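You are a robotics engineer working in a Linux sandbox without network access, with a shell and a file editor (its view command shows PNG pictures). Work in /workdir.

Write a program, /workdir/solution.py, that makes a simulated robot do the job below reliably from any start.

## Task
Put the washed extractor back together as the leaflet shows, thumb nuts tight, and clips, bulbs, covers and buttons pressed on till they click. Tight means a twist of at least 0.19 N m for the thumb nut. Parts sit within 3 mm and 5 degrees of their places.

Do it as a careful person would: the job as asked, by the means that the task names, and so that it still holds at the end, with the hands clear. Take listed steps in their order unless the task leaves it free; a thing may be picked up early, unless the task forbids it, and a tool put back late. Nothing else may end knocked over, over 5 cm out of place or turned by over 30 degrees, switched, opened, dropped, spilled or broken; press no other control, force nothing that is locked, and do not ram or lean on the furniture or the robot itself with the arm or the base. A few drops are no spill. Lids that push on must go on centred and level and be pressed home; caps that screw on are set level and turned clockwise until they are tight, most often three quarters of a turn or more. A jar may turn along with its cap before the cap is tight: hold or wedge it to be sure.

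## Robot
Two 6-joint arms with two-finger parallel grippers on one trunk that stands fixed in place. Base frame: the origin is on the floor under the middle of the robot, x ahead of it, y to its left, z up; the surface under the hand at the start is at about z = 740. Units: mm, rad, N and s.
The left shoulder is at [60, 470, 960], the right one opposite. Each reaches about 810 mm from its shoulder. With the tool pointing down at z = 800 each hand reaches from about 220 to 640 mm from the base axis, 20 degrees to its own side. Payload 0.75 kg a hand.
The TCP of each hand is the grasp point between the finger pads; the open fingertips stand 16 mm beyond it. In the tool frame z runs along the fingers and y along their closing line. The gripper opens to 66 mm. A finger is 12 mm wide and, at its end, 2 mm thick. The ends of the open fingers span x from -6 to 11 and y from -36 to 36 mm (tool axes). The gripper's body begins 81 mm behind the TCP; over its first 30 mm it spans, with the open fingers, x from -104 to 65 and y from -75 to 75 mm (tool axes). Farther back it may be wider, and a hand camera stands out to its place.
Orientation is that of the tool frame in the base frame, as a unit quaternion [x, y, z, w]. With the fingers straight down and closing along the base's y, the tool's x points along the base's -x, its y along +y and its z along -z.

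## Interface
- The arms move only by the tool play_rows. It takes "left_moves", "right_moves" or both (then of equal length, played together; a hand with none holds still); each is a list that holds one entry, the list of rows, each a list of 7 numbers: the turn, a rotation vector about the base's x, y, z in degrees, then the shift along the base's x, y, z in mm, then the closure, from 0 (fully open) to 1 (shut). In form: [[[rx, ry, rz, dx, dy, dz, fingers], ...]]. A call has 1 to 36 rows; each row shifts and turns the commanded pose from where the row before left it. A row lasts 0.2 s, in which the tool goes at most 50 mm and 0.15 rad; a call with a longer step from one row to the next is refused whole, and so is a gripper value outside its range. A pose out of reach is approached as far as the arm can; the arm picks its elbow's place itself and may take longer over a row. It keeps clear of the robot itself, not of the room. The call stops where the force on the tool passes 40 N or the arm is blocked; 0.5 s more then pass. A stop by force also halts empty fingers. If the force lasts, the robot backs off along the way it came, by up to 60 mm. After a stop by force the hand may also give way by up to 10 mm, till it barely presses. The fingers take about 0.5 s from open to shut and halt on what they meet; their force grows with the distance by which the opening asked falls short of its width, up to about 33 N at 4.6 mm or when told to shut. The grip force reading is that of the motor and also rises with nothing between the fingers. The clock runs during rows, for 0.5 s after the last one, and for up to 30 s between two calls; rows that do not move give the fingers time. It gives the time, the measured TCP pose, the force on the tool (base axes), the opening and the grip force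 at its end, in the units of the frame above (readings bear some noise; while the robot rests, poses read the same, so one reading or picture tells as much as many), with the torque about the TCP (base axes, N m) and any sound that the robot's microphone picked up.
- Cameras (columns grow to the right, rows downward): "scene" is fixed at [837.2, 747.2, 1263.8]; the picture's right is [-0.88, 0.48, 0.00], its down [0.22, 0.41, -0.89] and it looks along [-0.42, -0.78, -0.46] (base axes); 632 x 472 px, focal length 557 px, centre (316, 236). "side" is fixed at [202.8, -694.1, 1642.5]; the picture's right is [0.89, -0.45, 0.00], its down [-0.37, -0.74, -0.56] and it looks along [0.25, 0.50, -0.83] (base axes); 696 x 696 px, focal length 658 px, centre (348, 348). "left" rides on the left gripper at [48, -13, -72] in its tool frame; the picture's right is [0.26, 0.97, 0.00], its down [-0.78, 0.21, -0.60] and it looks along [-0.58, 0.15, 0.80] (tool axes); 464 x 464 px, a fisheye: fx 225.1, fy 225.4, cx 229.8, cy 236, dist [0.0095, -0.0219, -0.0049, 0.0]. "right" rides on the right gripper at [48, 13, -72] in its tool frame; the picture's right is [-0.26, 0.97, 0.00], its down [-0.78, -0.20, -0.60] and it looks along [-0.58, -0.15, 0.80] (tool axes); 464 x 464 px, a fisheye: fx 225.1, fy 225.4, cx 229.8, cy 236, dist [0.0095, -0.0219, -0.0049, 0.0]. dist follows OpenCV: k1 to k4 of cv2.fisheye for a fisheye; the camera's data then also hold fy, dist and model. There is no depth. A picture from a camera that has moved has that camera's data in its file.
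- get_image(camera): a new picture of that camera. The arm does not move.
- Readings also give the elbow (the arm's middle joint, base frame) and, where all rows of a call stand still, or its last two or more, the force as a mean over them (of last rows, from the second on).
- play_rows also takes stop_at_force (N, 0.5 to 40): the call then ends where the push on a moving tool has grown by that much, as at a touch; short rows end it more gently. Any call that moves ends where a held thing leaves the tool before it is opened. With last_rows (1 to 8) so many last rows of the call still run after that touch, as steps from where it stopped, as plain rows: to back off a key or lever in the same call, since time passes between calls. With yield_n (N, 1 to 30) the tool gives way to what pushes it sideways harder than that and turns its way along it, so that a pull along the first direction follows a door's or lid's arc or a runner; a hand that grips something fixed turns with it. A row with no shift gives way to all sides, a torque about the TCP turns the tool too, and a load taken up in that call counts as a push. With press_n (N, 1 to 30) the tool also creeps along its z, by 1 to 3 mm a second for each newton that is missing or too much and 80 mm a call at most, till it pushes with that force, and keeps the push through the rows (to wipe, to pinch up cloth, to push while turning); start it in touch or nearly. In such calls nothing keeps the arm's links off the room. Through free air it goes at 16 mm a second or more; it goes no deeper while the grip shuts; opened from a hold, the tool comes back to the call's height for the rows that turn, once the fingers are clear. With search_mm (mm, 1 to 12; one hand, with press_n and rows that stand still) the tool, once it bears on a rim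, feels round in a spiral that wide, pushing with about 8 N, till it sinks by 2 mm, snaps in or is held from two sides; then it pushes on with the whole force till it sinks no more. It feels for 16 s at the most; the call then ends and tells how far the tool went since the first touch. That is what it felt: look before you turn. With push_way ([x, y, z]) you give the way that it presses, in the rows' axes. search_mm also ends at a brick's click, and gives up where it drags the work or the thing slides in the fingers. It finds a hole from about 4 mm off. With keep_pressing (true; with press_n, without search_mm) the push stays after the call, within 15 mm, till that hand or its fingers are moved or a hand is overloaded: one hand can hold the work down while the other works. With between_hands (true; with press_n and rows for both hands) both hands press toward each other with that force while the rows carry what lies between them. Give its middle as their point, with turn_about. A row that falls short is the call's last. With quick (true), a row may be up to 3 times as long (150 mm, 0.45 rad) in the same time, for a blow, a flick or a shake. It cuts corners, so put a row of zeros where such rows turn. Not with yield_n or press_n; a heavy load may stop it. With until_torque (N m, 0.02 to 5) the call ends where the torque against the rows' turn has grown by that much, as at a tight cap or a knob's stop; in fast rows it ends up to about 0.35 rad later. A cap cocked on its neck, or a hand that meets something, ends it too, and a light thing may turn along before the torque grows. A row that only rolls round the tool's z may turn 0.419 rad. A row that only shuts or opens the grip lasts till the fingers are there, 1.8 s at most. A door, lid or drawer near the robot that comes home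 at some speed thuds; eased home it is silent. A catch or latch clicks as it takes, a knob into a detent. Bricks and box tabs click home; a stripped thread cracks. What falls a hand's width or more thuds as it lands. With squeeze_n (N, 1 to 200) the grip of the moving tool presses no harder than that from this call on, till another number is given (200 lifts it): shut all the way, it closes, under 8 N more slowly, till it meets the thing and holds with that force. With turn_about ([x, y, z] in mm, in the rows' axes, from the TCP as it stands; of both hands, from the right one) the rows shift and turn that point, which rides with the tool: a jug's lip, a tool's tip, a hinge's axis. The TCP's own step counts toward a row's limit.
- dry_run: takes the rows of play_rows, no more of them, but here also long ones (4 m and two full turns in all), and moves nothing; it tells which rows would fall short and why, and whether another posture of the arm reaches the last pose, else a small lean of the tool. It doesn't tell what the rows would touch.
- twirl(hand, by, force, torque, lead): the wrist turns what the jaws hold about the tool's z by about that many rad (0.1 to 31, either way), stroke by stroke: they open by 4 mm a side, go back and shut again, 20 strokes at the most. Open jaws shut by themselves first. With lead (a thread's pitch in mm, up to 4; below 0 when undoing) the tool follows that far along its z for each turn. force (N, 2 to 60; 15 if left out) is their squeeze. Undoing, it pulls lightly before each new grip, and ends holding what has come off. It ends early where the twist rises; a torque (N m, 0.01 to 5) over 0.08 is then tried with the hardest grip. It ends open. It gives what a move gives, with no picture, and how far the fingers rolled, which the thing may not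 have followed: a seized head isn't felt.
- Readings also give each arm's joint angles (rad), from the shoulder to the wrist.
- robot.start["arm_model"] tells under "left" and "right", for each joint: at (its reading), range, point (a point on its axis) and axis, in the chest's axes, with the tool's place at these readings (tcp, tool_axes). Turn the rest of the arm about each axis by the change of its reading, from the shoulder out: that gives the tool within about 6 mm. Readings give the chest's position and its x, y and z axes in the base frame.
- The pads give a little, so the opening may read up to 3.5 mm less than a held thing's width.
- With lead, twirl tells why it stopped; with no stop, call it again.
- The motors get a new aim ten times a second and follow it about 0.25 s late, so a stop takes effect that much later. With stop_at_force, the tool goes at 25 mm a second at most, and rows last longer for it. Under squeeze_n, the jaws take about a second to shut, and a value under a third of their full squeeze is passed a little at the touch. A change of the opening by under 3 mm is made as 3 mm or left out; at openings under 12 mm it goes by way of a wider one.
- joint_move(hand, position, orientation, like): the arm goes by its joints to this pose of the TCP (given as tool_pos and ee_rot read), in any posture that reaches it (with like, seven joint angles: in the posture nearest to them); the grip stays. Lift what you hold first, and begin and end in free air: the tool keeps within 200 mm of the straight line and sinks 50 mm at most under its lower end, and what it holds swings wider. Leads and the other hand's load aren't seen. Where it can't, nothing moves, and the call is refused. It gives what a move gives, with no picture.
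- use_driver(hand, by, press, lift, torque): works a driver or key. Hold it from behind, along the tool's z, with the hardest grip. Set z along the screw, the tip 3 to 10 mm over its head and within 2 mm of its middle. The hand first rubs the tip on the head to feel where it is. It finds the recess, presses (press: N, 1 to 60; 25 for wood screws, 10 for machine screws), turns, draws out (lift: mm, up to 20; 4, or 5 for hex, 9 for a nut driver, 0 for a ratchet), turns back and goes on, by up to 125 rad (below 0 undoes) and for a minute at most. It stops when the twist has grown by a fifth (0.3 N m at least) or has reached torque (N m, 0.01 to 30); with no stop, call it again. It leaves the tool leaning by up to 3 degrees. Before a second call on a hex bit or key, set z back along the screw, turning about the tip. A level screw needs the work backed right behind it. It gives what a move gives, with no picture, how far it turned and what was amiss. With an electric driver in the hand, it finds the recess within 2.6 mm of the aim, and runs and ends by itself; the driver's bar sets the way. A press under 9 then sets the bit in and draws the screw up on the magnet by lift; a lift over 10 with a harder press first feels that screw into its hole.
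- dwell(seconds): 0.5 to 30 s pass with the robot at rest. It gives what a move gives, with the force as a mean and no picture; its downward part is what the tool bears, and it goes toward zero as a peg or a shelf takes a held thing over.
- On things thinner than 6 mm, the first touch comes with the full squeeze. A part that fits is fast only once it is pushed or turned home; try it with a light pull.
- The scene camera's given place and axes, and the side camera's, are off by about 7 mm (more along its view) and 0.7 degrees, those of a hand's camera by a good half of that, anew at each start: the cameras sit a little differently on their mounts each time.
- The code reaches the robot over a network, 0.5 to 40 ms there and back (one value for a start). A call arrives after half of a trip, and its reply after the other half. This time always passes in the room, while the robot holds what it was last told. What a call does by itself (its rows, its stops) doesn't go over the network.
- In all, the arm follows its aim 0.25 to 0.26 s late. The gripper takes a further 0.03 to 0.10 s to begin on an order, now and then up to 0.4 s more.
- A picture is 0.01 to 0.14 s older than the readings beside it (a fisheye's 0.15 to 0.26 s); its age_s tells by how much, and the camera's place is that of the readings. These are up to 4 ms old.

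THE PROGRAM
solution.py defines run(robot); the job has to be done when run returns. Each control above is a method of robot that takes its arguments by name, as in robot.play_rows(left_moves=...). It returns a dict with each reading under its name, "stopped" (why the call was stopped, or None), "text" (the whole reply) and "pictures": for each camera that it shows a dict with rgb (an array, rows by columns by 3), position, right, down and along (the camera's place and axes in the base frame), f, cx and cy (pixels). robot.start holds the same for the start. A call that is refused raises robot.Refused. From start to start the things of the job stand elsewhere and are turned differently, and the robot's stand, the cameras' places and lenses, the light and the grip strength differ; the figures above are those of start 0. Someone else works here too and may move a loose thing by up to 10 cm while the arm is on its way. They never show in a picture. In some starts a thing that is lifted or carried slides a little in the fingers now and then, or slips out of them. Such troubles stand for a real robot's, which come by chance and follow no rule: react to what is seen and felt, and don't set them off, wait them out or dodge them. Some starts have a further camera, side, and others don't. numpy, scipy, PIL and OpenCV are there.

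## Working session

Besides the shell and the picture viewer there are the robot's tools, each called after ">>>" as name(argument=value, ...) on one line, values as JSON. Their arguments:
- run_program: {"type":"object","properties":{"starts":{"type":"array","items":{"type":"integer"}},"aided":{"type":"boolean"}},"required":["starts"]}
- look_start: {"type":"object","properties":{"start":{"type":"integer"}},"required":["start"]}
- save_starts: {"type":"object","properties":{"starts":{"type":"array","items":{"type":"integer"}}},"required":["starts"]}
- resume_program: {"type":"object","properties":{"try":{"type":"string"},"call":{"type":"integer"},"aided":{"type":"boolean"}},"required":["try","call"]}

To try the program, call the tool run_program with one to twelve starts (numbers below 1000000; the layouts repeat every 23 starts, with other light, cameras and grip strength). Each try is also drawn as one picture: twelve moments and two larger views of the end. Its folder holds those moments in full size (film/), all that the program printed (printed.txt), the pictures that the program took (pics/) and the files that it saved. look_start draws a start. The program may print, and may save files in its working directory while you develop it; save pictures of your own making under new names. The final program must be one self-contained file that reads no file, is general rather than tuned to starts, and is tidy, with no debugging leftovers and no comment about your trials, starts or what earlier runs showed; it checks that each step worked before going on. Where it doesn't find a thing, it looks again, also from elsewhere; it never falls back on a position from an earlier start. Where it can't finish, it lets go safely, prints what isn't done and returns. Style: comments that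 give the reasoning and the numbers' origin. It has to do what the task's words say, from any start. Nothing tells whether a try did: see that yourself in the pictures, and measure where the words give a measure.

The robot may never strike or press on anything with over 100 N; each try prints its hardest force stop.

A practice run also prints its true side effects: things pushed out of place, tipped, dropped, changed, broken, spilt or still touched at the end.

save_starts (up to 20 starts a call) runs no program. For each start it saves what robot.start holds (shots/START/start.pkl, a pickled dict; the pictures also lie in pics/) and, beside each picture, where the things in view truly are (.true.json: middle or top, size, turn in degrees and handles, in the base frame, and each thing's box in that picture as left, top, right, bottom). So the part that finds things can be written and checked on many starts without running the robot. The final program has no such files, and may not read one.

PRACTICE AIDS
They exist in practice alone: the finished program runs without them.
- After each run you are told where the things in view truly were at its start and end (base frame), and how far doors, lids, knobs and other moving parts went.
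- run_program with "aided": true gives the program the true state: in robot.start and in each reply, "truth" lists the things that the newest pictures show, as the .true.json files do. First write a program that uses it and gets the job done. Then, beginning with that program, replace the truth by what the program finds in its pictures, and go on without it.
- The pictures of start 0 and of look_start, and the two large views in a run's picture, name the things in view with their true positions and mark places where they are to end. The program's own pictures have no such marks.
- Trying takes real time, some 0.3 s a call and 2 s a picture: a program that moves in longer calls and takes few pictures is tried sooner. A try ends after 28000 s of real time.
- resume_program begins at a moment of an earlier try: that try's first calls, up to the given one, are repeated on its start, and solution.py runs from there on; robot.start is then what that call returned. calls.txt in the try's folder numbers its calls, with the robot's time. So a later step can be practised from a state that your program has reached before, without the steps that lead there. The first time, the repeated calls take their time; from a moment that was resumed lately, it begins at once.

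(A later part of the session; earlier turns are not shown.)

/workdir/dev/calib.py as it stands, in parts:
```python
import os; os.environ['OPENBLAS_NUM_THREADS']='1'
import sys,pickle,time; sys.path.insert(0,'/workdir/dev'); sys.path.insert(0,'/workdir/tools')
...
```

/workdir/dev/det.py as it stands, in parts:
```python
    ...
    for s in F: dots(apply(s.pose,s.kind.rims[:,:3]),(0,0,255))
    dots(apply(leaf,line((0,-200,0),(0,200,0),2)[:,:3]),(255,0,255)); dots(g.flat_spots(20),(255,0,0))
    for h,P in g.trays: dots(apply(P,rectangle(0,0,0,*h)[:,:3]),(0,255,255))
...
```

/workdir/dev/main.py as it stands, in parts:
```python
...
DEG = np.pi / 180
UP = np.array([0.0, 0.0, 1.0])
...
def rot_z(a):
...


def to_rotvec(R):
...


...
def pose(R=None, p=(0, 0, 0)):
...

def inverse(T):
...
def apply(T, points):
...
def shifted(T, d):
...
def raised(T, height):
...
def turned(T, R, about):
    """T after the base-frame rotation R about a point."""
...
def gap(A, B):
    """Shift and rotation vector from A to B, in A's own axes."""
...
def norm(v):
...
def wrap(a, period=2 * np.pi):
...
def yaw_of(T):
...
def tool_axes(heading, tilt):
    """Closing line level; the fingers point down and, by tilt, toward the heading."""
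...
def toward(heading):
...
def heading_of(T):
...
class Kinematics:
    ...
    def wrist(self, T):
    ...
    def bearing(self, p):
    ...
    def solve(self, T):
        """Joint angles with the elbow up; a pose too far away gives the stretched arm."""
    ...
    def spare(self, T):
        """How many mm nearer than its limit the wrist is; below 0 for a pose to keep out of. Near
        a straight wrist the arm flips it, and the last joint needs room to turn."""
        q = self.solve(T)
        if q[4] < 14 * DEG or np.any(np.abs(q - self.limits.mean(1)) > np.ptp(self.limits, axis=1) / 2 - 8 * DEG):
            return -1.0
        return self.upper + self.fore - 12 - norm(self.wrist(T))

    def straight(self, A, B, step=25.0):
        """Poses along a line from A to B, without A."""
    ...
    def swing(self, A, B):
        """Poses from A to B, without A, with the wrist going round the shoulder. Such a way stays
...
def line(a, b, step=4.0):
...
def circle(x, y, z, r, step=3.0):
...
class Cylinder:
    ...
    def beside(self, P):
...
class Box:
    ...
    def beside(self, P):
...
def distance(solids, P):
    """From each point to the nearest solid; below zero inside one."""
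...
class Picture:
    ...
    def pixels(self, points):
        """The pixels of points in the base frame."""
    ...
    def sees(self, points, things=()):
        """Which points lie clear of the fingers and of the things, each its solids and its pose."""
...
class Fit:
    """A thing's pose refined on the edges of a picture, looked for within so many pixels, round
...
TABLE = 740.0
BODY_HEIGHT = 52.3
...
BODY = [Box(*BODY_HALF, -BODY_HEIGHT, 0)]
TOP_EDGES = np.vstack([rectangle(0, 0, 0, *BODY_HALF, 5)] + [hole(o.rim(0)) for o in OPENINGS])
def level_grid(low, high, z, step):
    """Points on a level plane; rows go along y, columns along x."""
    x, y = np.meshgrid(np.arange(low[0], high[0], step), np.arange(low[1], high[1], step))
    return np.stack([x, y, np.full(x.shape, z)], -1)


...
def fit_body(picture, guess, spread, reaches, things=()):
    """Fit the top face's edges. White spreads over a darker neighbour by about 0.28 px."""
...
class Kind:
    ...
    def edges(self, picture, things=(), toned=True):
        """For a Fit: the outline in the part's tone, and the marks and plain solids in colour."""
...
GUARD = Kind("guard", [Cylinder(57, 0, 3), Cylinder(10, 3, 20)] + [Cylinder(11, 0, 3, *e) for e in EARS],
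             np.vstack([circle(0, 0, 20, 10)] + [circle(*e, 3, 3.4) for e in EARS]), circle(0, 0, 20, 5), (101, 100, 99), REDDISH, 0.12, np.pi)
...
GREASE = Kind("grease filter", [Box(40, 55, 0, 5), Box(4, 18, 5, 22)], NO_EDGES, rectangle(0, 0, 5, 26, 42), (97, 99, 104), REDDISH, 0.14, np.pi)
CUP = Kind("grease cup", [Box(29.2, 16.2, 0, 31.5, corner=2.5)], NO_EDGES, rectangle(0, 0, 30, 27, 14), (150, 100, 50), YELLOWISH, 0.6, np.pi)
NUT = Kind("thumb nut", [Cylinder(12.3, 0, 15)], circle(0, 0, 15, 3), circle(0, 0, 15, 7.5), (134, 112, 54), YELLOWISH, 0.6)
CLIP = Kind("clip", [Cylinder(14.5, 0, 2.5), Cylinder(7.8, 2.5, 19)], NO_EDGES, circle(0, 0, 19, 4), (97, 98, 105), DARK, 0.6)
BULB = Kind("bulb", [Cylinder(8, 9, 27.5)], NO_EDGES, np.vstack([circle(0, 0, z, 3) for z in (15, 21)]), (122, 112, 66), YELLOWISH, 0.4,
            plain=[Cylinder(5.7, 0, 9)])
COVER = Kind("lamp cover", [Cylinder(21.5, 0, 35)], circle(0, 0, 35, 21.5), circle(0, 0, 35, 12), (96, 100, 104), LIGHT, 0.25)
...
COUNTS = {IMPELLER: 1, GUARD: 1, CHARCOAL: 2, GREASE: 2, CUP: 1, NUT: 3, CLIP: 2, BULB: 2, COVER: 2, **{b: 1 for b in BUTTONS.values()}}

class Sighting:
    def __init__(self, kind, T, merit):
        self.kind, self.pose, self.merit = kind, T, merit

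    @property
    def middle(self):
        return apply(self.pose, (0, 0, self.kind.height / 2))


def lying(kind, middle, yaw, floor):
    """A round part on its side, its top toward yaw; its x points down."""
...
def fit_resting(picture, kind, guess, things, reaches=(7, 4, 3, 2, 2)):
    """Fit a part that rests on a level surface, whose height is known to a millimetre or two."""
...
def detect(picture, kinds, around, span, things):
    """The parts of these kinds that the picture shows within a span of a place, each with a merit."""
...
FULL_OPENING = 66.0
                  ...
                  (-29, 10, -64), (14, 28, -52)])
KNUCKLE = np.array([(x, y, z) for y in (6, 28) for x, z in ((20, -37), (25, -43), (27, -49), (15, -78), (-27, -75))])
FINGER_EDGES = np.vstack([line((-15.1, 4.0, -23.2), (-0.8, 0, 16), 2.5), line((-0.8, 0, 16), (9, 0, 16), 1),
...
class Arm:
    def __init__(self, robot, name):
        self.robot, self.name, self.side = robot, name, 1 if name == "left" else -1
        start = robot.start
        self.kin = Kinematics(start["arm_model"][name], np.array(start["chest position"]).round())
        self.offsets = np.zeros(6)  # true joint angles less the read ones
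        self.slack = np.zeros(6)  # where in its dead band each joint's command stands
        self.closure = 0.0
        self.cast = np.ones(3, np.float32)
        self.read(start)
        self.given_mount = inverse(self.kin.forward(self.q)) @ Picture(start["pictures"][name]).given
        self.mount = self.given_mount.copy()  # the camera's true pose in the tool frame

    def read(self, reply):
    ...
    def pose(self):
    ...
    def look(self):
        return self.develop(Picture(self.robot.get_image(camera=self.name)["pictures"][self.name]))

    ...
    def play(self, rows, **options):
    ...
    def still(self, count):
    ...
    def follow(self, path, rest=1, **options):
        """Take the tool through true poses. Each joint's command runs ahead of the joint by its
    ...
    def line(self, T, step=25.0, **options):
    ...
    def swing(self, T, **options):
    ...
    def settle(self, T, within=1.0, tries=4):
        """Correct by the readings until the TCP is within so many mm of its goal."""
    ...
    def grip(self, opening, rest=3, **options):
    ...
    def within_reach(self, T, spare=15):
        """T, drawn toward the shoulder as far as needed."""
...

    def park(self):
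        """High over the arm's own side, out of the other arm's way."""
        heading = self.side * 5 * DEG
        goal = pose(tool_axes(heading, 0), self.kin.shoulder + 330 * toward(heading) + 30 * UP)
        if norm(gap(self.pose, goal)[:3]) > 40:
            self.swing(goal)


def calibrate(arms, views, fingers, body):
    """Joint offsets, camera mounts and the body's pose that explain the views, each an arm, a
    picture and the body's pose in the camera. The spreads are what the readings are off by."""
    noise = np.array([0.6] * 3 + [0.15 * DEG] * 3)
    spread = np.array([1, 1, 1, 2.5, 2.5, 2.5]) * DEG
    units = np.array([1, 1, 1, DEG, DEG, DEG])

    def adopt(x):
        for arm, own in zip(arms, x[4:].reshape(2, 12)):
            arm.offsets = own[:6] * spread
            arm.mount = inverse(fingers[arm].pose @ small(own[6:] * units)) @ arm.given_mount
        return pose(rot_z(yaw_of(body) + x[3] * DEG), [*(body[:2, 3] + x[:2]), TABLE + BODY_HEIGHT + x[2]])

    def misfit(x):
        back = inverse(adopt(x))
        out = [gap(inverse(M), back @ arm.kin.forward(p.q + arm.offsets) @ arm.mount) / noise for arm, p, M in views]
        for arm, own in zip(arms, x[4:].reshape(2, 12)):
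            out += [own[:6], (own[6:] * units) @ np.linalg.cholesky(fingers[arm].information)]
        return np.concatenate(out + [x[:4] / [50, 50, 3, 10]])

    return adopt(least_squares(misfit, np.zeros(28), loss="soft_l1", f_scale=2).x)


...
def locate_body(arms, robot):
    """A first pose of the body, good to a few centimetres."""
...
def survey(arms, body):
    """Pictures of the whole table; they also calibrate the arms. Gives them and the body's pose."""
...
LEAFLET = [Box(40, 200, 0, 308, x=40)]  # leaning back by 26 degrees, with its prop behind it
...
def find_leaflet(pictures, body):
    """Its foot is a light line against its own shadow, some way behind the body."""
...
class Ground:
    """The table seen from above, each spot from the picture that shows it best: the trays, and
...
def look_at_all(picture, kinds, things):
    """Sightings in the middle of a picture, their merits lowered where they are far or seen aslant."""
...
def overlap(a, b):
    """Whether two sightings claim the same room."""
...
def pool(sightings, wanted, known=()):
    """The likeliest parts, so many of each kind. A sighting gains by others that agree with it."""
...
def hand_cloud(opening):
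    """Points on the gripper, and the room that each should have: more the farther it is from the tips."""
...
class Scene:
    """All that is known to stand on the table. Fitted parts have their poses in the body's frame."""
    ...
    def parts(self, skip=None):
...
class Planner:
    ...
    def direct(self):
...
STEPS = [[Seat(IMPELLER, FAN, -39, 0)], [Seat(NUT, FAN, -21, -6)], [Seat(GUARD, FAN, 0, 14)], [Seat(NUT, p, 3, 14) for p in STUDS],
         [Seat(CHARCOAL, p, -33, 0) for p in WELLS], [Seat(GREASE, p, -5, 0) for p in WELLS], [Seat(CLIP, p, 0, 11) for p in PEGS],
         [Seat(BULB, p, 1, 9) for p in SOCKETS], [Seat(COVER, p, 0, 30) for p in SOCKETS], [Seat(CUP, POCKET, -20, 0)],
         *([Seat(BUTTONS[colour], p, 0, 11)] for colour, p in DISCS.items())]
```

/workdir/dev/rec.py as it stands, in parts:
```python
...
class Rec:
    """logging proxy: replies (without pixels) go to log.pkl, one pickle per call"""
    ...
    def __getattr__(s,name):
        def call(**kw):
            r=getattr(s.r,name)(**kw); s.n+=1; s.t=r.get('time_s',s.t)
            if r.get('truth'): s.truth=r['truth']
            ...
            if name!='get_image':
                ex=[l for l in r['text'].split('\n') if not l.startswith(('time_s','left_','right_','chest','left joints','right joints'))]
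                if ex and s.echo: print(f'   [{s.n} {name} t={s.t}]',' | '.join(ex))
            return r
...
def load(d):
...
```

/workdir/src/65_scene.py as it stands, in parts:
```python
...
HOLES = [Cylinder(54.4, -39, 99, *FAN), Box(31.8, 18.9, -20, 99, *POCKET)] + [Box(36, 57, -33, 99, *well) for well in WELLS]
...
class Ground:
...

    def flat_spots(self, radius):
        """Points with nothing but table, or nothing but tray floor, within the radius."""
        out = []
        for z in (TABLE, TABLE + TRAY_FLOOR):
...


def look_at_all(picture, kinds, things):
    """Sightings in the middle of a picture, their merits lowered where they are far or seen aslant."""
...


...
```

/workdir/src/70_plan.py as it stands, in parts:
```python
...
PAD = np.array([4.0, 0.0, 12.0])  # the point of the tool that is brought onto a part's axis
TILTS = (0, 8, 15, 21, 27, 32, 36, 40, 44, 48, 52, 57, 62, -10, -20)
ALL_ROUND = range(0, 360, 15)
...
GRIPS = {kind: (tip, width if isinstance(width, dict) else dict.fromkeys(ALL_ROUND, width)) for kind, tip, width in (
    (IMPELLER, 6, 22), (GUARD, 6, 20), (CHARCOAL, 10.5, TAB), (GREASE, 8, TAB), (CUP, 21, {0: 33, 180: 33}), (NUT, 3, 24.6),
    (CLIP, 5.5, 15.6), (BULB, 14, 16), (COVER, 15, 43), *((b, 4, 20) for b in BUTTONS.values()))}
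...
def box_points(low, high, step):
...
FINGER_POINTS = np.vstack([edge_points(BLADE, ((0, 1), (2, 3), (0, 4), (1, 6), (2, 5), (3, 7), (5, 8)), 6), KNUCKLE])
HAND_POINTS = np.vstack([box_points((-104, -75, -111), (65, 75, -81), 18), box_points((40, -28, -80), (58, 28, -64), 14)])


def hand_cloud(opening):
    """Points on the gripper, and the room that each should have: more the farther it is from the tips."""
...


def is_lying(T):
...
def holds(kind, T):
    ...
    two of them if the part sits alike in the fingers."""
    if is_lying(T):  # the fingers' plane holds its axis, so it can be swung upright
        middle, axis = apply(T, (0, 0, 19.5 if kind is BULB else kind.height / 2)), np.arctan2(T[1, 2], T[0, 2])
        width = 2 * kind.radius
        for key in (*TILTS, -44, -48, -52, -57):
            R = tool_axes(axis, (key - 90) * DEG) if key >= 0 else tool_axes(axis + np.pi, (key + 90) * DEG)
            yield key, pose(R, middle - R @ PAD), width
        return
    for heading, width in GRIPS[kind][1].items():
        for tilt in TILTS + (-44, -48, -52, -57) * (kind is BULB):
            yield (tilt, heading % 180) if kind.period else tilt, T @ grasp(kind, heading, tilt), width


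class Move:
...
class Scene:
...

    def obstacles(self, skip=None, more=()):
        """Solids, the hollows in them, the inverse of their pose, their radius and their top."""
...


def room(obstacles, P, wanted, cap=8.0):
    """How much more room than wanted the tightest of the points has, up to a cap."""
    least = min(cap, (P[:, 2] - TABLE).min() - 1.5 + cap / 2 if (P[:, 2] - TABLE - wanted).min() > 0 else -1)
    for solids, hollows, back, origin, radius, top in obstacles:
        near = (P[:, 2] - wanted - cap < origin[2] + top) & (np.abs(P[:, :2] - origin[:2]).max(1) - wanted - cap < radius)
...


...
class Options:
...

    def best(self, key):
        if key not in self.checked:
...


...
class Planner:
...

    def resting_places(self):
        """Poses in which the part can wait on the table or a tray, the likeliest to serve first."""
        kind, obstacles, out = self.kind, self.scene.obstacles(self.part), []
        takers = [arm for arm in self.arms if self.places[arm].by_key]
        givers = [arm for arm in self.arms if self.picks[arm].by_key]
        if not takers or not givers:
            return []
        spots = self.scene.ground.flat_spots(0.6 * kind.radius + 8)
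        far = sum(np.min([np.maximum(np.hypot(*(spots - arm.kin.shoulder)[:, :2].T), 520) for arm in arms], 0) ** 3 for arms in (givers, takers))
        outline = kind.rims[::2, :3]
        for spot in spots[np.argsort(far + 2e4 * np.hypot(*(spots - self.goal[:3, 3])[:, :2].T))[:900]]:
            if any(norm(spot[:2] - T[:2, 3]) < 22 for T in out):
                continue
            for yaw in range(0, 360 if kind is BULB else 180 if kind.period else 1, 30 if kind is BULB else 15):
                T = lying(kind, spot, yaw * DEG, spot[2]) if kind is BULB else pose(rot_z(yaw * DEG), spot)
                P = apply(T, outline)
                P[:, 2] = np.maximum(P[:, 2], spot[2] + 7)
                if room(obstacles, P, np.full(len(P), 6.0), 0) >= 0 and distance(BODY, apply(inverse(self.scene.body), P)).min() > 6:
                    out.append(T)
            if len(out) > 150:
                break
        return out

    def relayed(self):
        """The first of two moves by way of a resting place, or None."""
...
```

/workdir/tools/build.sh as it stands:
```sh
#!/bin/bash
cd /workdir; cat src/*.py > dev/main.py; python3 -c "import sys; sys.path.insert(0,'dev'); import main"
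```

View /workdir/v/m1.png

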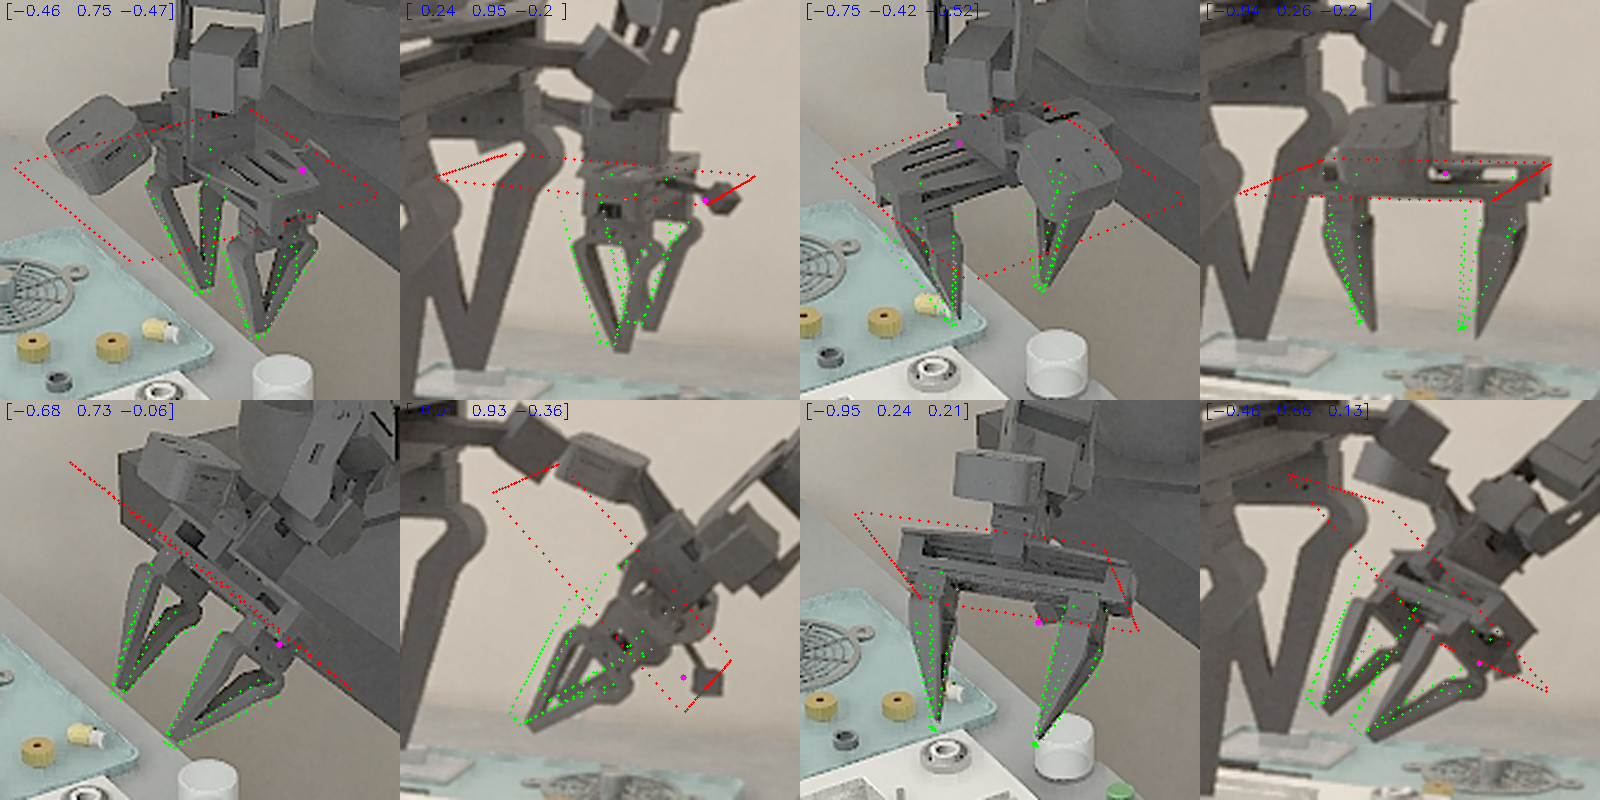

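```bash
cd /workdir; python3 - <<'E'
s=open('src/70_plan.py').read()
a=s.index('HAND_POINTS ='); b=s.index('def hand_cloud')
s=s[:a]+'''# The gripper's body fills its given bounds only as a cross: the rail, a housing, the camera.
HAND_POINTS = np.vstack([box_points((-24, -75, -111), (24, 75, -77), 14), box_points((-104, -24, -130), (-45, 24, -91), 14),
                         *(box_points((x, -25, z), (x, 25, z), 8)[::4] for x, z in ((45, -75), (56, -68), (66, -77), (58, -90)))])


'''+s[b:]
s=s.replace("[::4] for x, z in"," for x, z in").replace("box_points((x, -25, z), (x, 25, z), 8) for x, z in","np.linspace((x, -25, z), (x, 25, z), 7) for x, z in")
a=s.index('    if is_lying(T):  # the fingers'); b=s.index('    for heading, width in GRIPS[kind][1].items():')
s=s[:a]+'''    if is_lying(T):
        middle, axis = apply(T, (0, 0, 19.5 if kind is BULB else kind.height / 2)), np.arctan2(T[1, 2], T[0, 2])
        for key in (*STEEP, 70, 80, 90, 100, 110, 120, 128, 135):  # the key is the tilt once the part stands
            for sense in (1, -1):
                R = tool_axes(axis + (sense < 0) * np.pi, sense * (key - 90) * DEG)
                yield sense * key, pose(R, middle - R @ PAD), 2 * kind.radius
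        for tilt in TILTS:  # by its two ends, only to bring it nearer
            for sense in (1, -1):
                R = tool_axes(axis + sense * np.pi / 2, tilt * DEG)
                yield (tilt, "ends"), pose(R, apply(T, (0, 0, kind.height / 2)) - R @ PAD), kind.height
        return
'''+s[b:]
s=s.replace("for tilt in TILTS + (-44, -48, -52, -57) * (kind is BULB):","for tilt in TILTS if kind is not BULB else (*STEEP, *(-a for a in STEEP)):")
s=s.replace("TILTS = (0, 8, 15, 21, 27, 32, 36, 40, 44, 48, 52, 57, 62, -10, -20)","TILTS = (0, 8, 15, 21, 27, 32, 36, 40, 44, 48, 52, -10, -20, -28, -35)\nSTEEP = (40, 45, 50, 55, 60, 65)")
s=s.replace("(CUP, 21,","(CUP, 23,")
# resting places
a=s.index('    def resting_places'); b=s.index('    def relayed')
s=s[:a]+'''    def resting_places(self):
        """Poses in which the part can wait, the likeliest to serve first."""
        kind, scene, out = self.kind, self.scene, []
        givers, takers = ([arm for arm in self.arms if options[arm].any()] for options in (self.picks, self.places))
        if not takers or not givers:
            return []
        spots, obstacles = scene.flat_spots(), scene.obstacles(self.part)
        far = sum(np.min([np.maximum(np.hypot(*(spots - arm.kin.shoulder)[:, :2].T), 540) for arm in arms], 0) ** 3 for arms in (givers, takers))
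        outline = np.vstack([kind.rims[::2, :3], [0, 0, 0], 0.5 * kind.rims[::4, :3]])
        for spot in spots[np.argsort(far + 2e4 * np.hypot(*(spots - self.goal[:3, 3])[:, :2].T))[:1500]]:
            if any(norm(spot - T[:3, 3]) < 22 for T in out) or not scene.bears(spot, kind):
                continue
            for yaw in np.arange(0, 360 if kind is BULB else 180 if kind.period else 1, 30 if kind is BULB else 15) * DEG + yaw_of(scene.body):
                T = lying(kind, spot, yaw, spot[2]) if kind is BULB else pose(rot_z(yaw), spot)
                P = apply(T, outline)
                P[:, 2] = np.maximum(P[:, 2], spot[2] + 6)
                if room(obstacles, P, np.full(len(P), 5.0), 0) >= 0:
                    out.append(T)
            if len(out) > 150:
                break
        return out

'''+s[b:]
s=s.replace('''    def obstacles(self, skip=None, more=()):''','''    def floor(self, P):
        """The height of the flat surface under each point; NaN where none is known."""
        own = apply(inverse(self.body), P * [1, 1, 0]) * [1, 1, 0]
        off = BODY[0].beside(own)
        return np.where(off > 2, self.ground.floor_at(P), np.where((off < -2) & (distance(HOLES, own) > 1), self.body[2, 3], np.nan))

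    def flat_spots(self):
        P = level_grid((250, -600), (740, 600), 0, 10).reshape(-1, 3)
        P[:, 2] = np.where(BODY[0].beside(apply(inverse(self.body), P)) < 0, self.body[2, 3], self.ground.floor_at(P))
        return P[np.isfinite(P[:, 2])]

    def bears(self, spot, kind):
        """Whether the part would stand firm there; a large one may bridge an opening of the body."""
        if kind.radius < 40:
            return bool(np.all(self.floor(circle(*spot, 0.6 * kind.radius + 8 + 10 * (kind is BULB))[:, :3]) == spot[2]))
        ring = circle(0, 0, 0, 47, 10)[:, :3]
        ring = ring[self.floor(spot + ring) == spot[2]]
        return len(ring) > 0 and (ring @ circle(0, 0, 0, 1)[:, :3].T).max(0).min() > 20

    def obstacles(self, skip=None, more=()):''')
s=s.replace('''    def best(self, key):''','''    def any(self):
        return any(self.best(key)[1] is not None for key in self.by_key)

    def best(self, key):''')
s=s.replace("    least = min(cap, (P[:, 2] - TABLE).min() - 1.5 + cap / 2 if (P[:, 2] - TABLE - wanted).min() > 0 else -1)\n","    least = min(cap, 3 * (P[:, 2] - TABLE - wanted).min() + 2)\n")
open('src/70_plan.py','w').write(s)
s=open('src/65_scene.py').read()
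a=s.index('    def flat_spots'); b=s.index('def look_at_all')
s=s[:a]+'''    def floor_at(self, P):
        column, row = np.round((P[:, :2] - self.grid[0, 0, :2]) / self.STEP).astype(int).T
        return self.floor[row.clip(0, self.floor.shape[0] - 1), column.clip(0, self.floor.shape[1] - 1)]


'''+s[b:]
open('src/65_scene.py','w').write(s)
E
sed -i 's/; dots(g.flat_spots(20),(255,0,0))//' dev/det.py; tools/build.sh;  (python3 dev/plan.py 0 1 2 6 7 8 & python3 dev/plan.py 3 4 5 9 10 11; wait) | sed 's/-0\///g'
```

```text
3 [468. -76.] 11s impel l0:96>[290, -10](4s)r8:57 | thumb r8:39 | guard r0:62 | thumb r-20:81 | thumb l-20:94 | charc r0:44 | charc l15:85 | greas r0:40 | greas l15:84 | clip r0:39 | clip l0:47 | bulb l25/-65:118 | bulb r-25/65:123 | lamp  l0:22 | lamp  r0:22 | greas l40:128 | red b l-10:73 | green l8:53 | yello l0:33
0 [ 485. -143.] 13s impel l0:81>[310, 0](4s)r0:41 | thumb r0:24 | guard r0:45 | thumb r-10:61 | thumb l48:145 | charc r0:43 | charc l0:158>[300, -10](2s)r-28:112 | greas r0:40 | greas l44:172 | clip r0:43 | clip l-20:86 | bulb l-25/65:121 | bulb r-30/60:123 | lamp  r0:22 | lamp  l0:38 | greas l0:55>[300, -10](1s)r0:32 | red b r0:27 | green r0:27 | yello l15:69
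4 [464.   8.] 9s impel l-20:86 | thumb l-20:68 | guard r-20:95 | thumb r8:59 | thumb l32:101 | charc l0:44 | charc r0:48 | greas l0:41 | greas r0:46 | clip r0:39 | clip l0:40 | bulb r0:141>[366, -230](1s)r-30/60:120 | bulb FAIL[598.  38.] [0, 0][12, 12] | lamp  r0:21 | lamp  l0:25 | greas l27:92 | red b l0:27 | green l0:28 | yello l0:27
1 [457.  14.] 9s impel l15:83 | thumb l15:63 | guard r-20:95 | thumb r15:59 | thumb r-35:112 | charc l0:44 | charc r0:61 | greas l0:41 | greas r0:43 | clip r0:39 | clip l0:40 | bulb l-40/50:130 | bulb l-20:204>[280, 174](1s)l-25/65:120 | lamp  l0:21 | lamp  r0:21 | greas l-10:65 | red b l0:28 | green l-20:83 | yello l0:27
5 [464. -89.] 10s impel l0:95>[290, 50](1s)r8:56 | thumb r0:35 | guard r0:56 | thumb r-20:74 | thumb l27:100 | charc r0:44 | charc l15:89 | greas r0:42 | greas l15:88 | clip r0:39 | clip r-28:109 | bulb r25/-65:127 | bulb r0:139>[290, 54](2s)r25/-65:121 | lamp  r0:22 | lamp  l0:23 | greas l0:52>[290, 30](1s)r0:32 | red b l-20:77 | green l-10:57 | yello l0:38
2 [518. -52.] 8s impel l15:168>[330, -90](1s)r-20:90 | thumb r-20:72 | guard r-20:92 | thumb l-28:99 | thumb r-35:112 | charc r8:61 | charc l21:99 | greas r0:51 | greas l21:98 | clip r0:39 | clip l8:57 | bulb r25/-65:120 | bulb FAIL[485. 186.] [33, 0][12, 12] | lamp  r0:23 | lamp  l0:24 | greas l44:139 | red b l15:72 | green l-10:58 | yello l0:39
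6 [468.   9.] 6s impel l-20:86 | thumb l21:65 | guard r-20:98 | thumb r15:60 | thumb l-28:106 | charc l0:44 | charc r0:60 | greas l0:42 | greas r0:49 | clip l0:40 | clip r0:42 | bulb FAIL[635. -85.] [0, 2][12, 12] | bulb FAIL[769. 357.] [0, 0][12, 12] | lamp  r36:115 | lamp  NONE | greas l-10:72 | red b l0:28 | green l0:28 | yello l0:27
9 [ 540. -145.] 14s impel FAIL[408. 252.] [15, 0][0, 14] | thumb r8:50 | guard r8:71 | thumb r0:23 | thumb l0:112>[390, 50](3s)r27:89 | charc r0:51 | charc FAIL[626. 254.] [13, 0][0, 0] | greas r0:50 | greas FAIL[627. 139.] [8, 0][0, 4] | clip r0:40 | clip r15:80 | bulb l-25/65:123 | bulb r-30/60:137 | lamp  r0:21 | lamp  r15:56 | greas l0:57>[340, -10](1s)r0:33 | red b l48:139 | green r8:46 | yello l27:97
10 [518. -33.] 10s impel l0:147>[300, -10](4s)r-28:108 | thumb r-20:80 | guard r-20:100 | thumb l-20:90 | thumb r40:126 | charc r8:62 | charc l15:87 | greas r8:60 | greas l15:86 | clip r0:39 | clip l0:49 | bulb l25/-65:124 | bulb FAIL[ 355. -314.] [0, 34][0, 12] | lamp  l0:21 | lamp  r0:22 | greas l-35:119 | red b r8:53 | green r15:64 | yello l0:31
7 [ 502. -195.] 28s impel l-20:129>[270, -140](3s)r0:39 | thumb r0:21 | guard r0:41 | thumb r0:24 | thumb l0:74>[340, -10](4s)r8:53 | charc r0:43 | charc l0:144>[310, -20](3s)r15:89 | greas r0:40 | greas l27:182>[270, -140](3s)r-10:84 | clip r0:39 | clip r0:48 | bulb r0:139>[406, -430](1s)r-30/60:119 | bulb l38:239>[372, 117](2s)r35/-55:121 | lamp  r0:21 | lamp  r15:53 | greas l0:55>[280, -20](0s)r0:32 | red b l0:48>[310, -30](4s)r0:27 | green l44:134 | yello r36:106
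11 [470.  66.] 12s impel l-10:66 | thumb l8:44 | guard r-35:125 | thumb r-20:86 | thumb r0:102>[270, -30](4s)l21:81 | charc l0:44 | charc r15:84 | greas l0:41 | greas r15:82 | clip l0:39 | clip r0:45 | bulb l25/-65:124 | bulb l0:140>[368, 302](1s)l45/-45:120 | lamp  r0:21 | lamp  l0:22 | greas l0:44 | red b l0:30 | green l0:28 | yello l0:27
8 [458. -65.] 10s impel l-20:87 | thumb r8:39 | guard r0:61 | thumb r0:31 | thumb l0:41 | charc r0:44 | charc FAIL[580. 349.] [25, 0][0, 2] | greas l8:58 | greas r40:164 | clip r0:39 | clip r27:96 | bulb l-40/50:119 | bulb r-35/55:127 | lamp  r-20:86 | lamp  l27:97 | greas NONE | red b l15:95>[280, 50](4s)r0:41 | green l44:129 | yello l-35:112/workdir/dev/main.py:1078: RuntimeWarning: invalid value encountered in cast
  P[:, 2] = np.where(BODY[0].beside(apply(inverse(self.body), P)) < 0, self.body[2, 3], self.ground.floor_at(P))
/workdir/dev/main.py:1078: RuntimeWarning: invalid value encountered in cast
  P[:, 2] = np.where(BODY[0].beside(apply(inverse(self.body), P)) < 0, self.body[2, 3], self.ground.floor_at(P))
```

```bash
cd /workdir; sed -i 's/np.full(x.shape, z)\], -1)/np.full(x.shape, float(z))], -1)/' src/30_body.py
python3 - <<'E'
s=open('src/10_geometry.py').read()
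s=s.replace("if q[4] < 14 * DEG or np.any(","if q[4] < 14 * DEG or abs(q[3]) > 115 * DEG or np.any(")
open('src/10_geometry.py','w').write(s)
s=open('src/35_parts.py').read()
s=s.replace('''class Sighting:''','''def aligned(kind, T, like):
    """Of the poses in which the part looks as at T, the one turned most nearly like another."""
    D = T[:3, :3].T @ like[:3, :3]
    spin = np.arctan2(D[1, 0] - D[0, 1], D[0, 0] + D[1, 1])
    return T @ pose(rot_z(spin - wrap(spin, kind.period) if kind.period else spin))


class Sighting:''')
open('src/35_parts.py','w').write(s)
E
cat > src/80_job.py <<'E'
# ----------------------------------------------------------------------------------------------
# The job
# ----------------------------------------------------------------------------------------------

CRUISE = TABLE + BODY_HEIGHT + 62  # over the lamp covers, with room for the arm's sag
NO_LOAD = np.zeros((0, 3))


class Setback(Exception):
    """Something didn't work out; the scene is up to date and the step can be planned anew."""


class Job:
    def __init__(self, robot):
        self.robot, self.scene = robot, None
        self.arms = [Arm(robot, name) for name in ("left", "right")]

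    def look_round(self):
        body = locate_body(self.arms, self.robot)
        pictures, body = survey(self.arms, body)
        leaflet = find_leaflet(pictures, body)
        things = [(BODY, body), (LEAFLET, leaflet)]
        self.scene = Scene(body, leaflet, Ground(pictures, things))
        self.scene.loose = pool([s for picture in pictures for s in look_at_all(picture, COUNTS, things)], COUNTS)

    # ---- moving about

    def route(self, arm, start, goal, points, obstacles):
        """Up, across over everything and down again; nearer to the shoulder if the leaflet is in the way."""
        def lifted(T, back=0):
            T = shifted(T, -back * toward(arm.kin.bearing(T[:3, 3])))
            return arm.within_reach(raised(T, max(0, CRUISE - apply(T, points)[:, 2].min())), 2)

        def upright(T):
            return lifted(pose(tool_axes(heading_of(T), 0), arm.kin.shoulder + arm.kin.wrist(T) - arm.kin.hand * UP))

        best = None
        for straighten in (False, True):
            for back in (0, 50, 110, 180):
                ends = [lifted(start, back), lifted(goal, back)]
                stops = [lifted(start), ends[0], *map(upright, ends[:2 * straighten]), ends[1], lifted(goal)]
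                across = [lifted(T) for A, B in zip(stops, stops[1:]) if norm(gap(A, B)) > 0.01 for T in arm.kin.swing(A, B)]
                flaws = sum((arm.kin.solve(T)[4] < 10 * DEG) + (room(obstacles, apply(T, points), np.full(len(points), 12.0), 0) < 0) for T in across)
                if best is None or flaws < best[0]:
                    best = flaws, arm.kin.straight(start, stops[0], 35) + across + arm.kin.straight(stops[-1], goal, 35)
                if not flaws:
                    return best[1]
        return best[1]

    def travel(self, arm, goal, load=NO_LOAD, skip=None):
        for other in self.arms:
            if other is not arm and norm(gap(other.pose, other.parking)[:3]) > 40:
                self.travel(other, other.parking)
        points = np.vstack([hand_cloud(max(arm.width, 30))[0], load])
        arm.follow(self.route(arm, arm.pose, arm.within_reach(goal, 0), points, self.scene.obstacles(skip)))

    # ---- picking

    def find(self, arm, part):
        """Look for a loose part where it was last seen, and round about."""
        picture, things = arm.look(), self.scene.things(part)
        seen = fit_resting(picture, part.kind, part.pose, things, (10, 6, 4, 3, 2))
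        if seen.merit < 0.6:
            others = [p for p in self.scene.loose if p is not part and p.kind is part.kind]
            near = [s for s in detect(picture, [part.kind], part.middle, 160, things) if not any(overlap(s, p) for p in others)]
            seen = max([seen, *near], key=lambda s: s.merit)
        note(arm, picture, "find", (part.kind, seen.pose), merit=seen.merit, moved=gap(part.pose, aligned(part.kind, seen.pose, part.pose)))
        if seen.merit < 0.35:
            raise Setback(f"the {part.kind.name} isn't where it was")
        return aligned(part.kind, seen.pose, part.pose)

    def pick(self, part, move):
        """Gives the part's pose in the tool frame."""
        arm, hold = move.arm, inverse(move.pick) @ part.pose
        tool = move.pick
        arm.closure = 1 - min(1, (move.width + 16) / FULL_OPENING)
        for height in (75, 28):
            if height == 75:
                self.travel(arm, raised(tool, height))
            else:
                arm.line(raised(tool, height))
            before, part.pose = part.pose, self.find(arm, part)
            if norm(gap(before, part.pose) * [1, 1, 1, 60, 60, 60]) > 12:
                raise Setback(f"the {part.kind.name} has moved")
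            tool = part.pose @ inverse(hold)
        arm.line(tool, 12)
        arm.settle(tool, 1.2, 2)
        hold[[0, 2], 3] = (inverse(arm.pose) @ part.pose)[[0, 2], 3]
        arm.grip(0, 4)
        note(arm, None, "grip", off=gap(tool, arm.pose), width=arm.width, force=arm.reply[arm.name + "_grip_force"])
        arm.line(raised(arm.pose, 26))
        return hold

    # ---- placing

    def sight(self, arm, part, hold):
        """The held part's pose in the tool frame and the body's pose, from one picture."""
        picture, kind, scene = arm.look(), part.kind, self.scene
        guess = picture.tool @ hold
        fit = Fit(picture, guess, kind.edges(picture, (), kind not in (COVER, GUARD, GREASE)), (6, 4, 3, 2, 2), guess,
                  [2, 0.7, 2, 0.7 * DEG, 1.5 * DEG, 1 * DEG], picture.tool[:3, :3])
        things = [(kind.solids, fit.pose)] + [(k.solids, T) for k, T in scene.parts(part)]
        body = fit_body(picture, scene.body, [3] * 3 + [0.4 * DEG] * 3, (7, 4, 3, 2, 2), things)
        seen = inverse(picture.tool) @ fit.pose
        note(arm, picture, "sight", (kind, fit.pose), body.pose, held=fit.support, slid=np.r_[(seen - hold)[:3, 3], to_rotvec(seen[:3, :3] @ hold[:3, :3].T)],
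             body=body.support, n=body.count, off=gap(scene.body, body.pose))
        return seen, body.pose

    def offer(self, part, move, hold, seat):
        """Bring the held part just over the mouth of its seat."""
        arm, kind, body = move.arm, part.kind, self.scene.body
        for height in (22, 4, 4):
            goal = aligned(kind, body @ raised(seat.pose, seat.mouth - seat.pose[2, 3] + height), move.place @ hold) @ inverse(hold)
            if height == 22:
                self.travel(arm, goal, apply(hold, kind.rims[::3, :3]), part)
            elif norm(gap(goal, arm.pose)[:3]) > 1:
                arm.line(goal, 12)
                arm.settle(goal, 0.8, 3)
            else:
                break
            hold, body = self.sight(arm, part, hold)
        return hold, body

    def release(self, arm, width):
        arm.grip(min(FULL_OPENING, width + 14))
        arm.line(raised(arm.pose, 28))


E
python3 - <<'E'
s=open('/workdir/src/40_arm.py').read()
a=s.index('    def park(self):'); b=s.index('def calibrate')
s=s[:a]+'''    def park(self):
        if norm(gap(self.pose, self.parking)[:3]) > 40:
            self.swing(self.parking)


'''+s[b:]
s=s.replace('''        self.read(start)
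''','''        heading = self.side * 5 * DEG  # parked high over its own side, out of the other arm's way
        self.parking = pose(tool_axes(heading, 0), self.kin.shoulder + 330 * toward(heading) + 30 * UP)
        self.read(start)
''',1)
open('/workdir/src/40_arm.py','w').write(s)
E
cat > dev/harness.py <<'E'
"""dev only: notes, overlays, checkpoints"""
import os; os.environ['OPENBLAS_NUM_THREADS']='1'
import sys,pickle,glob,time,traceback,itertools; sys.path.insert(0,'/workdir/dev')
import main
from main import *
from rec import Rec
cv2.setNumThreads(1); np.set_printoptions(precision=1,suppress=True,linewidth=220)
S=dict(robot=None,f=None,n=0,base=0)
def fmt(v):
    if isinstance(v,np.ndarray):
        if v.shape==(6,): v=v/[1,1,1,DEG,DEG,DEG]
        return '['+' '.join(f'{x:.1f}' for x in v.ravel())+']'
    return f'{v:.2f}' if isinstance(v,(float,np.floating)) else str(v)
def log(*a):
    if not S['f']: S['f']=open('notes.txt','w')
    r=S['robot']; print(f"{r.n+S['base']} t{r.t:.0f}",*a,file=S['f'],flush=True)
def note(arm,picture,tag,part=None,body_pose=None,**kw):
    log(arm.name[0] if arm else '-',tag,part[0].name if part else '',' '.join(f'{k}={fmt(v)}' for k,v in kw.items()))
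    if picture is not None:
        im=cv2.resize(picture.raw[...,::-1],None,fx=2,fy=2,interpolation=cv2.INTER_CUBIC)
        def dots(P,col):
            if len(P):
                for u in picture.pixels(P[:,:3]): cv2.circle(im,tuple(((u+.5)*2-.5).round().astype(int)),1,col,-1)
        if part:
            for E,t in part[0].edges(picture)(part[1]): dots(apply(part[1],E[:,:3]),(0,0,255))
        if body_pose is not None:
            P=apply(body_pose,TOP_EDGES[:,:3]); dots(P[picture.sees(P)],(0,200,0))
        os.makedirs('o',exist_ok=True); cv2.imwrite(f"o/{S['robot'].n+S['base']:04d}_{tag}.jpg",im)
main.note=note
class Rec2(Rec):
    def __getattr__(s,name):
        call=Rec.__getattr__(s,name)
        def c(**kw):
            r=call(**kw)
            if name!='get_image':
                ex=[l for l in r['text'].split('\n') if l.strip() and not l.startswith(('time_s','left_','right_','chest','left joints','right joints'))]
                if ex: log('   >',name,' | '.join(ex)[:400])
            return r
        return c
def wrap_robot(robot):
    S['robot']=Rec2(robot); return S['robot']
KINDS={k.name:k for k in COUNTS}
class P(pickle.Pickler):
    def persistent_id(s,o):
        if isinstance(o,Kind): return ('kind',o.name)
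        if isinstance(o,Rec): return ('robot',)
        if isinstance(o,Seat): return ('seat',[x for st in STEPS for x in st].index(o))
class U(pickle.Unpickler):
    def persistent_load(s,i): return KINDS[i[1]] if i[0]=='kind' else S['robot'] if i[0]=='robot' else [x for st in STEPS for x in st][i[1]]
def save(job,tag):
    n=S['robot'].n+S['base']; os.makedirs('ck',exist_ok=True)
    with open(f'ck/{n}.pkl','wb') as f: P(f).dump(job)
    log('== checkpoint',tag)
def restore(run,n):
    S['base']=n; return U(open(f'/workdir/runs/{run}/ck/{n}.pkl','rb')).load()
def choose(job,seats):
    sc=job.scene; kind=seats[0].kind; parts=[p for p in sc.loose if p.kind is kind]
    if not parts: return None,seats[0],None
    Pl={(p,s):Planner(sc,job.arms,p,sc.body@s.pose) for p in parts for s in seats}; M={k:v.direct() for k,v in Pl.items()}
    c=lambda k:M[k].cost if M[k] else 250+.1*norm(k[0].pose[:3,3]-Pl[k].goal[:3,3])
    pairs=min((list(zip(ps,seats)) for ps in itertools.permutations(parts,min(len(seats),len(parts)))),key=lambda ps:sum(map(c,ps)))
    p,s=min(pairs,key=c); return p,s,M[p,s]
E
cat > solution.py <<'E'
import sys; sys.path.insert(0,'/workdir/dev')
from harness import *
def where(arm,hold,body,seat,tag):
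    P=arm.pose@hold; G=aligned(seat.kind,body@seat.pose,P); g=gap(G,P); g[2]+=seat.pose[2,3]
    note(arm,None,tag,at=g,w=arm.width,F=arm.force,Tq=np.array(arm.reply[arm.name+'_wrist_torque'])*100)
def run(robot):
    robot=wrap_robot(robot); job=Job(robot); job.look_round(); sc=job.scene
    log([(p.kind.name,p.pose[:2,3].round().tolist(),round(p.merit,2)) for p in sc.loose]); save(job,'survey')
    for step in STEPS:
        seats=list(step); tries=0
        while seats:
            p,s,m=choose(job,seats)
            if not m or tries>3: log('skip',s.kind.name); seats.remove(s); continue
            arm=m.arm; log('MOVE',s.kind.name,arm.name,round(np.arcsin(-m.pick[2,0])/DEG),round(np.arcsin(-m.place[2,0])/DEG),round(m.cost))
            try: hold=job.pick(p,m)
            except Setback as e: log('setback',e); tries+=1; continue
            hold,body=job.offer(p,m,hold,s); where(arm,hold,body,s,'offered')
            save((job,p,m,hold,body,s),'offered')
            push={NUT:6,CLIP:25,BULB:25,COVER:25}.get(s.kind,25 if 'button' in s.kind.name else 10)
            arm.play(arm.still(5),press_n=push,search_mm=3,push_way=[0,0,-1]); where(arm,hold,body,s,'pressed')
            if s.kind is NUT:
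                c=(arm.pose@hold)[:3,3]; T=arm.pose
                for k in range(8):
                    a=40*DEG
                    arm.follow([turned(T,rot_z(-a*t),c) for t in np.linspace(0,1,8)[1:]]); where(arm,hold,body,s,'turned')
                    arm.grip(33); arm.follow([turned(T,rot_z(-a*t),c) for t in np.linspace(1,0,7)[1:]]); arm.grip(0,4)
            h2,b2=job.sight(arm,p,hold); where(arm,h2,b2,s,'seen')
            job.release(arm,m.width); pic=arm.look(); note(arm,pic,'after',(s.kind,b2@s.pose),b2)
            sc.loose.remove(p); sc.fitted.append(Sighting(s.kind,s.pose,1)); seats.remove(s); save(job,s.kind.name)
    for a in job.arms: job.travel(a,a.parking)
E
tools/build.sh
```

```text
(no output)
```

>>> run_program(starts=[4,1], aided=true)

```text
start 4: the program ran to its end; ended at 904 s after 570 calls; force stops 2, the hardest at 42 N; side effects: none; picture: runs/008_start4/film.png
truly, at the start (base frame, mm): countertop extractor middle [462.0, 10.0, 773.0], turned -90.0 degrees; fan impeller middle [352.0, 400.0, 758.0], turned -90.0 degrees; fan guard middle [380.0, -366.0, 754.0], turned -92.0 degrees; charcoal filter middle [557.0, 382.0, 755.0], turned 92.0 degrees; grease filter middle [570.0, 285.0, 755.0], turned -90.0 degrees; charcoal filter middle [567.0, -260.0, 755.0], turned -92.0 degrees; grease filter middle [563.0, -375.0, 755.0], turned -92.0 degrees; grease cup middle [704.0, 429.0, 756.0], turned 22.0 degrees; thumb nut middle [469.0, 340.0, 751.0], turned 159.0 degrees; thumb nut middle [466.0, -282.0, 751.0], turned -92.0 degrees; thumb nut middle [269.0, -152.0, 747.0], turned -17.0 degrees; filter clip middle [470.0, 252.0, 753.0], turned -90.0 degrees; plug-in bulb middle [296.0, -29.0, 748.0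], turned -160.0 degrees; lamp cover middle [337.0, 252.0, 761.0], turned -90.0 degrees; filter clip middle [294.0, -85.0, 749.0], turned -91.0 degrees; plug-in bulb middle [610.0, 36.0, 748.0], turned 161.0 degrees
truly, at the end (base frame, mm): countertop extractor middle [462.0, 10.0, 773.0], turned -90.0 degrees; fan impeller middle [494.0, 10.0, 771.0], turned 77.0 degrees; fan guard middle [380.0, -365.0, 754.0], turned -92.0 degrees; charcoal filter middle [498.0, 129.0, 787.0], turned 90.0 degrees; grease filter middle [488.0, 130.0, 809.0], turned -90.0 degrees; charcoal filter middle [493.0, -110.0, 771.0], turned -90.0 degrees; grease filter middle [492.0, -111.0, 796.0], turned -90.0 degrees; grease cup middle [377.0, -52.0, 790.0], turned -90.0 degrees; thumb nut middle [487.0, -18.0, 766.0], turned 60.0 degrees; thumb nut middle [429.0, 10.0, 809.0], turned 49.0 degrees; thumb nut middle [559.0, 10.0, 809.0], turned 82.0 degrees; filter clip middle [429.0, 130.0, 802.0], turned -105.0 degrees; plug-in bulb middle [296.0, -29.0, 748.0], turned -160.0 degrees; lamp cover middle [379.0, 158.0, 811.0], turned -46.0 degrees; filter clip middle [429.0, -110.0, 802.0], turned -107.0 degrees; plug-in bulb middle [610.0, 36.0, 748.0], turned 161.0 degrees

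start 1: the program ran to its end; ended at 946 s after 603 calls; force stops 1, the hardest at 40 N; side effects: none; picture: runs/008_start1/film.png
truly, at the start (base frame, mm): countertop extractor middle [459.0, 13.0, 773.0], turned -92.0 degrees; fan impeller middle [352.0, 400.0, 758.0], turned -90.0 degrees; fan guard middle [427.0, -401.0, 754.0], turned -92.0 degrees; charcoal filter middle [570.0, 400.0, 755.0], turned -90.0 degrees; grease filter middle [570.0, 285.0, 755.0], turned -90.0 degrees; charcoal filter middle [614.0, -295.0, 755.0], turned -92.0 degrees; grease filter middle [610.0, -409.0, 755.0], turned -92.0 degrees; grease cup middle [462.0, 410.0, 760.0], turned -90.0 degrees; thumb nut middle [470.0, 310.0, 751.0], turned -90.0 degrees; thumb nut middle [519.0, -294.0, 751.0], turned 46.0 degrees; thumb nut middle [298.0, -274.0, 747.0], turned -90.0 degrees; filter clip middle [470.0, 252.0, 753.0], turned -90.0 degrees; plug-in bulb middle [630.0, 176.0, 748.0], turned -142.0 degrees; lamp cover middle [401.0, 529.0, 757.0], turned 113.0 degrees; filter clip middle [297.0, -79.0, 749.0], turned -24.0 degrees; plug-in bulb middle [300.0, 115.0, 748.0], turned -45.0 degrees
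truly, at the end (base frame, mm): countertop extractor middle [459.0, 13.0, 773.0], turned -92.0 degrees; fan impeller middle [490.0, 12.0, 770.0], turned 126.0 degrees; fan guard middle [492.0, 12.0, 804.0], turned 88.0 degrees; charcoal filter middle [493.0, 133.0, 771.0], turned -92.0 degrees; grease filter middle [494.0, 133.0, 796.0], turned -92.0 degrees; charcoal filter middle [485.0, -110.0, 771.0], turned -92.0 degrees; grease filter middle [485.0, -108.0, 796.0], turned -92.0 degrees; grease cup middle [372.0, -44.0, 790.0], turned 88.0 degrees; thumb nut middle [491.0, 12.0, 787.0], turned -41.0 degrees; thumb nut middle [426.0, 14.0, 809.0], turned 140.0 degrees; thumb nut middle [556.0, 10.0, 809.0], turned 121.0 degrees; filter clip middle [430.0, 134.0, 802.0], turned -117.0 degrees; plug-in bulb middle [630.0, 176.0, 748.0], turned -142.0 degrees; lamp cover middle [380.0, 164.0, 811.0], turned 55.0 degrees; filter clip middle [422.0, -106.0, 802.0], turned -25.0 degrees; plug-in bulb middle [300.0, 115.0, 748.0], turned -45.0 degrees
```

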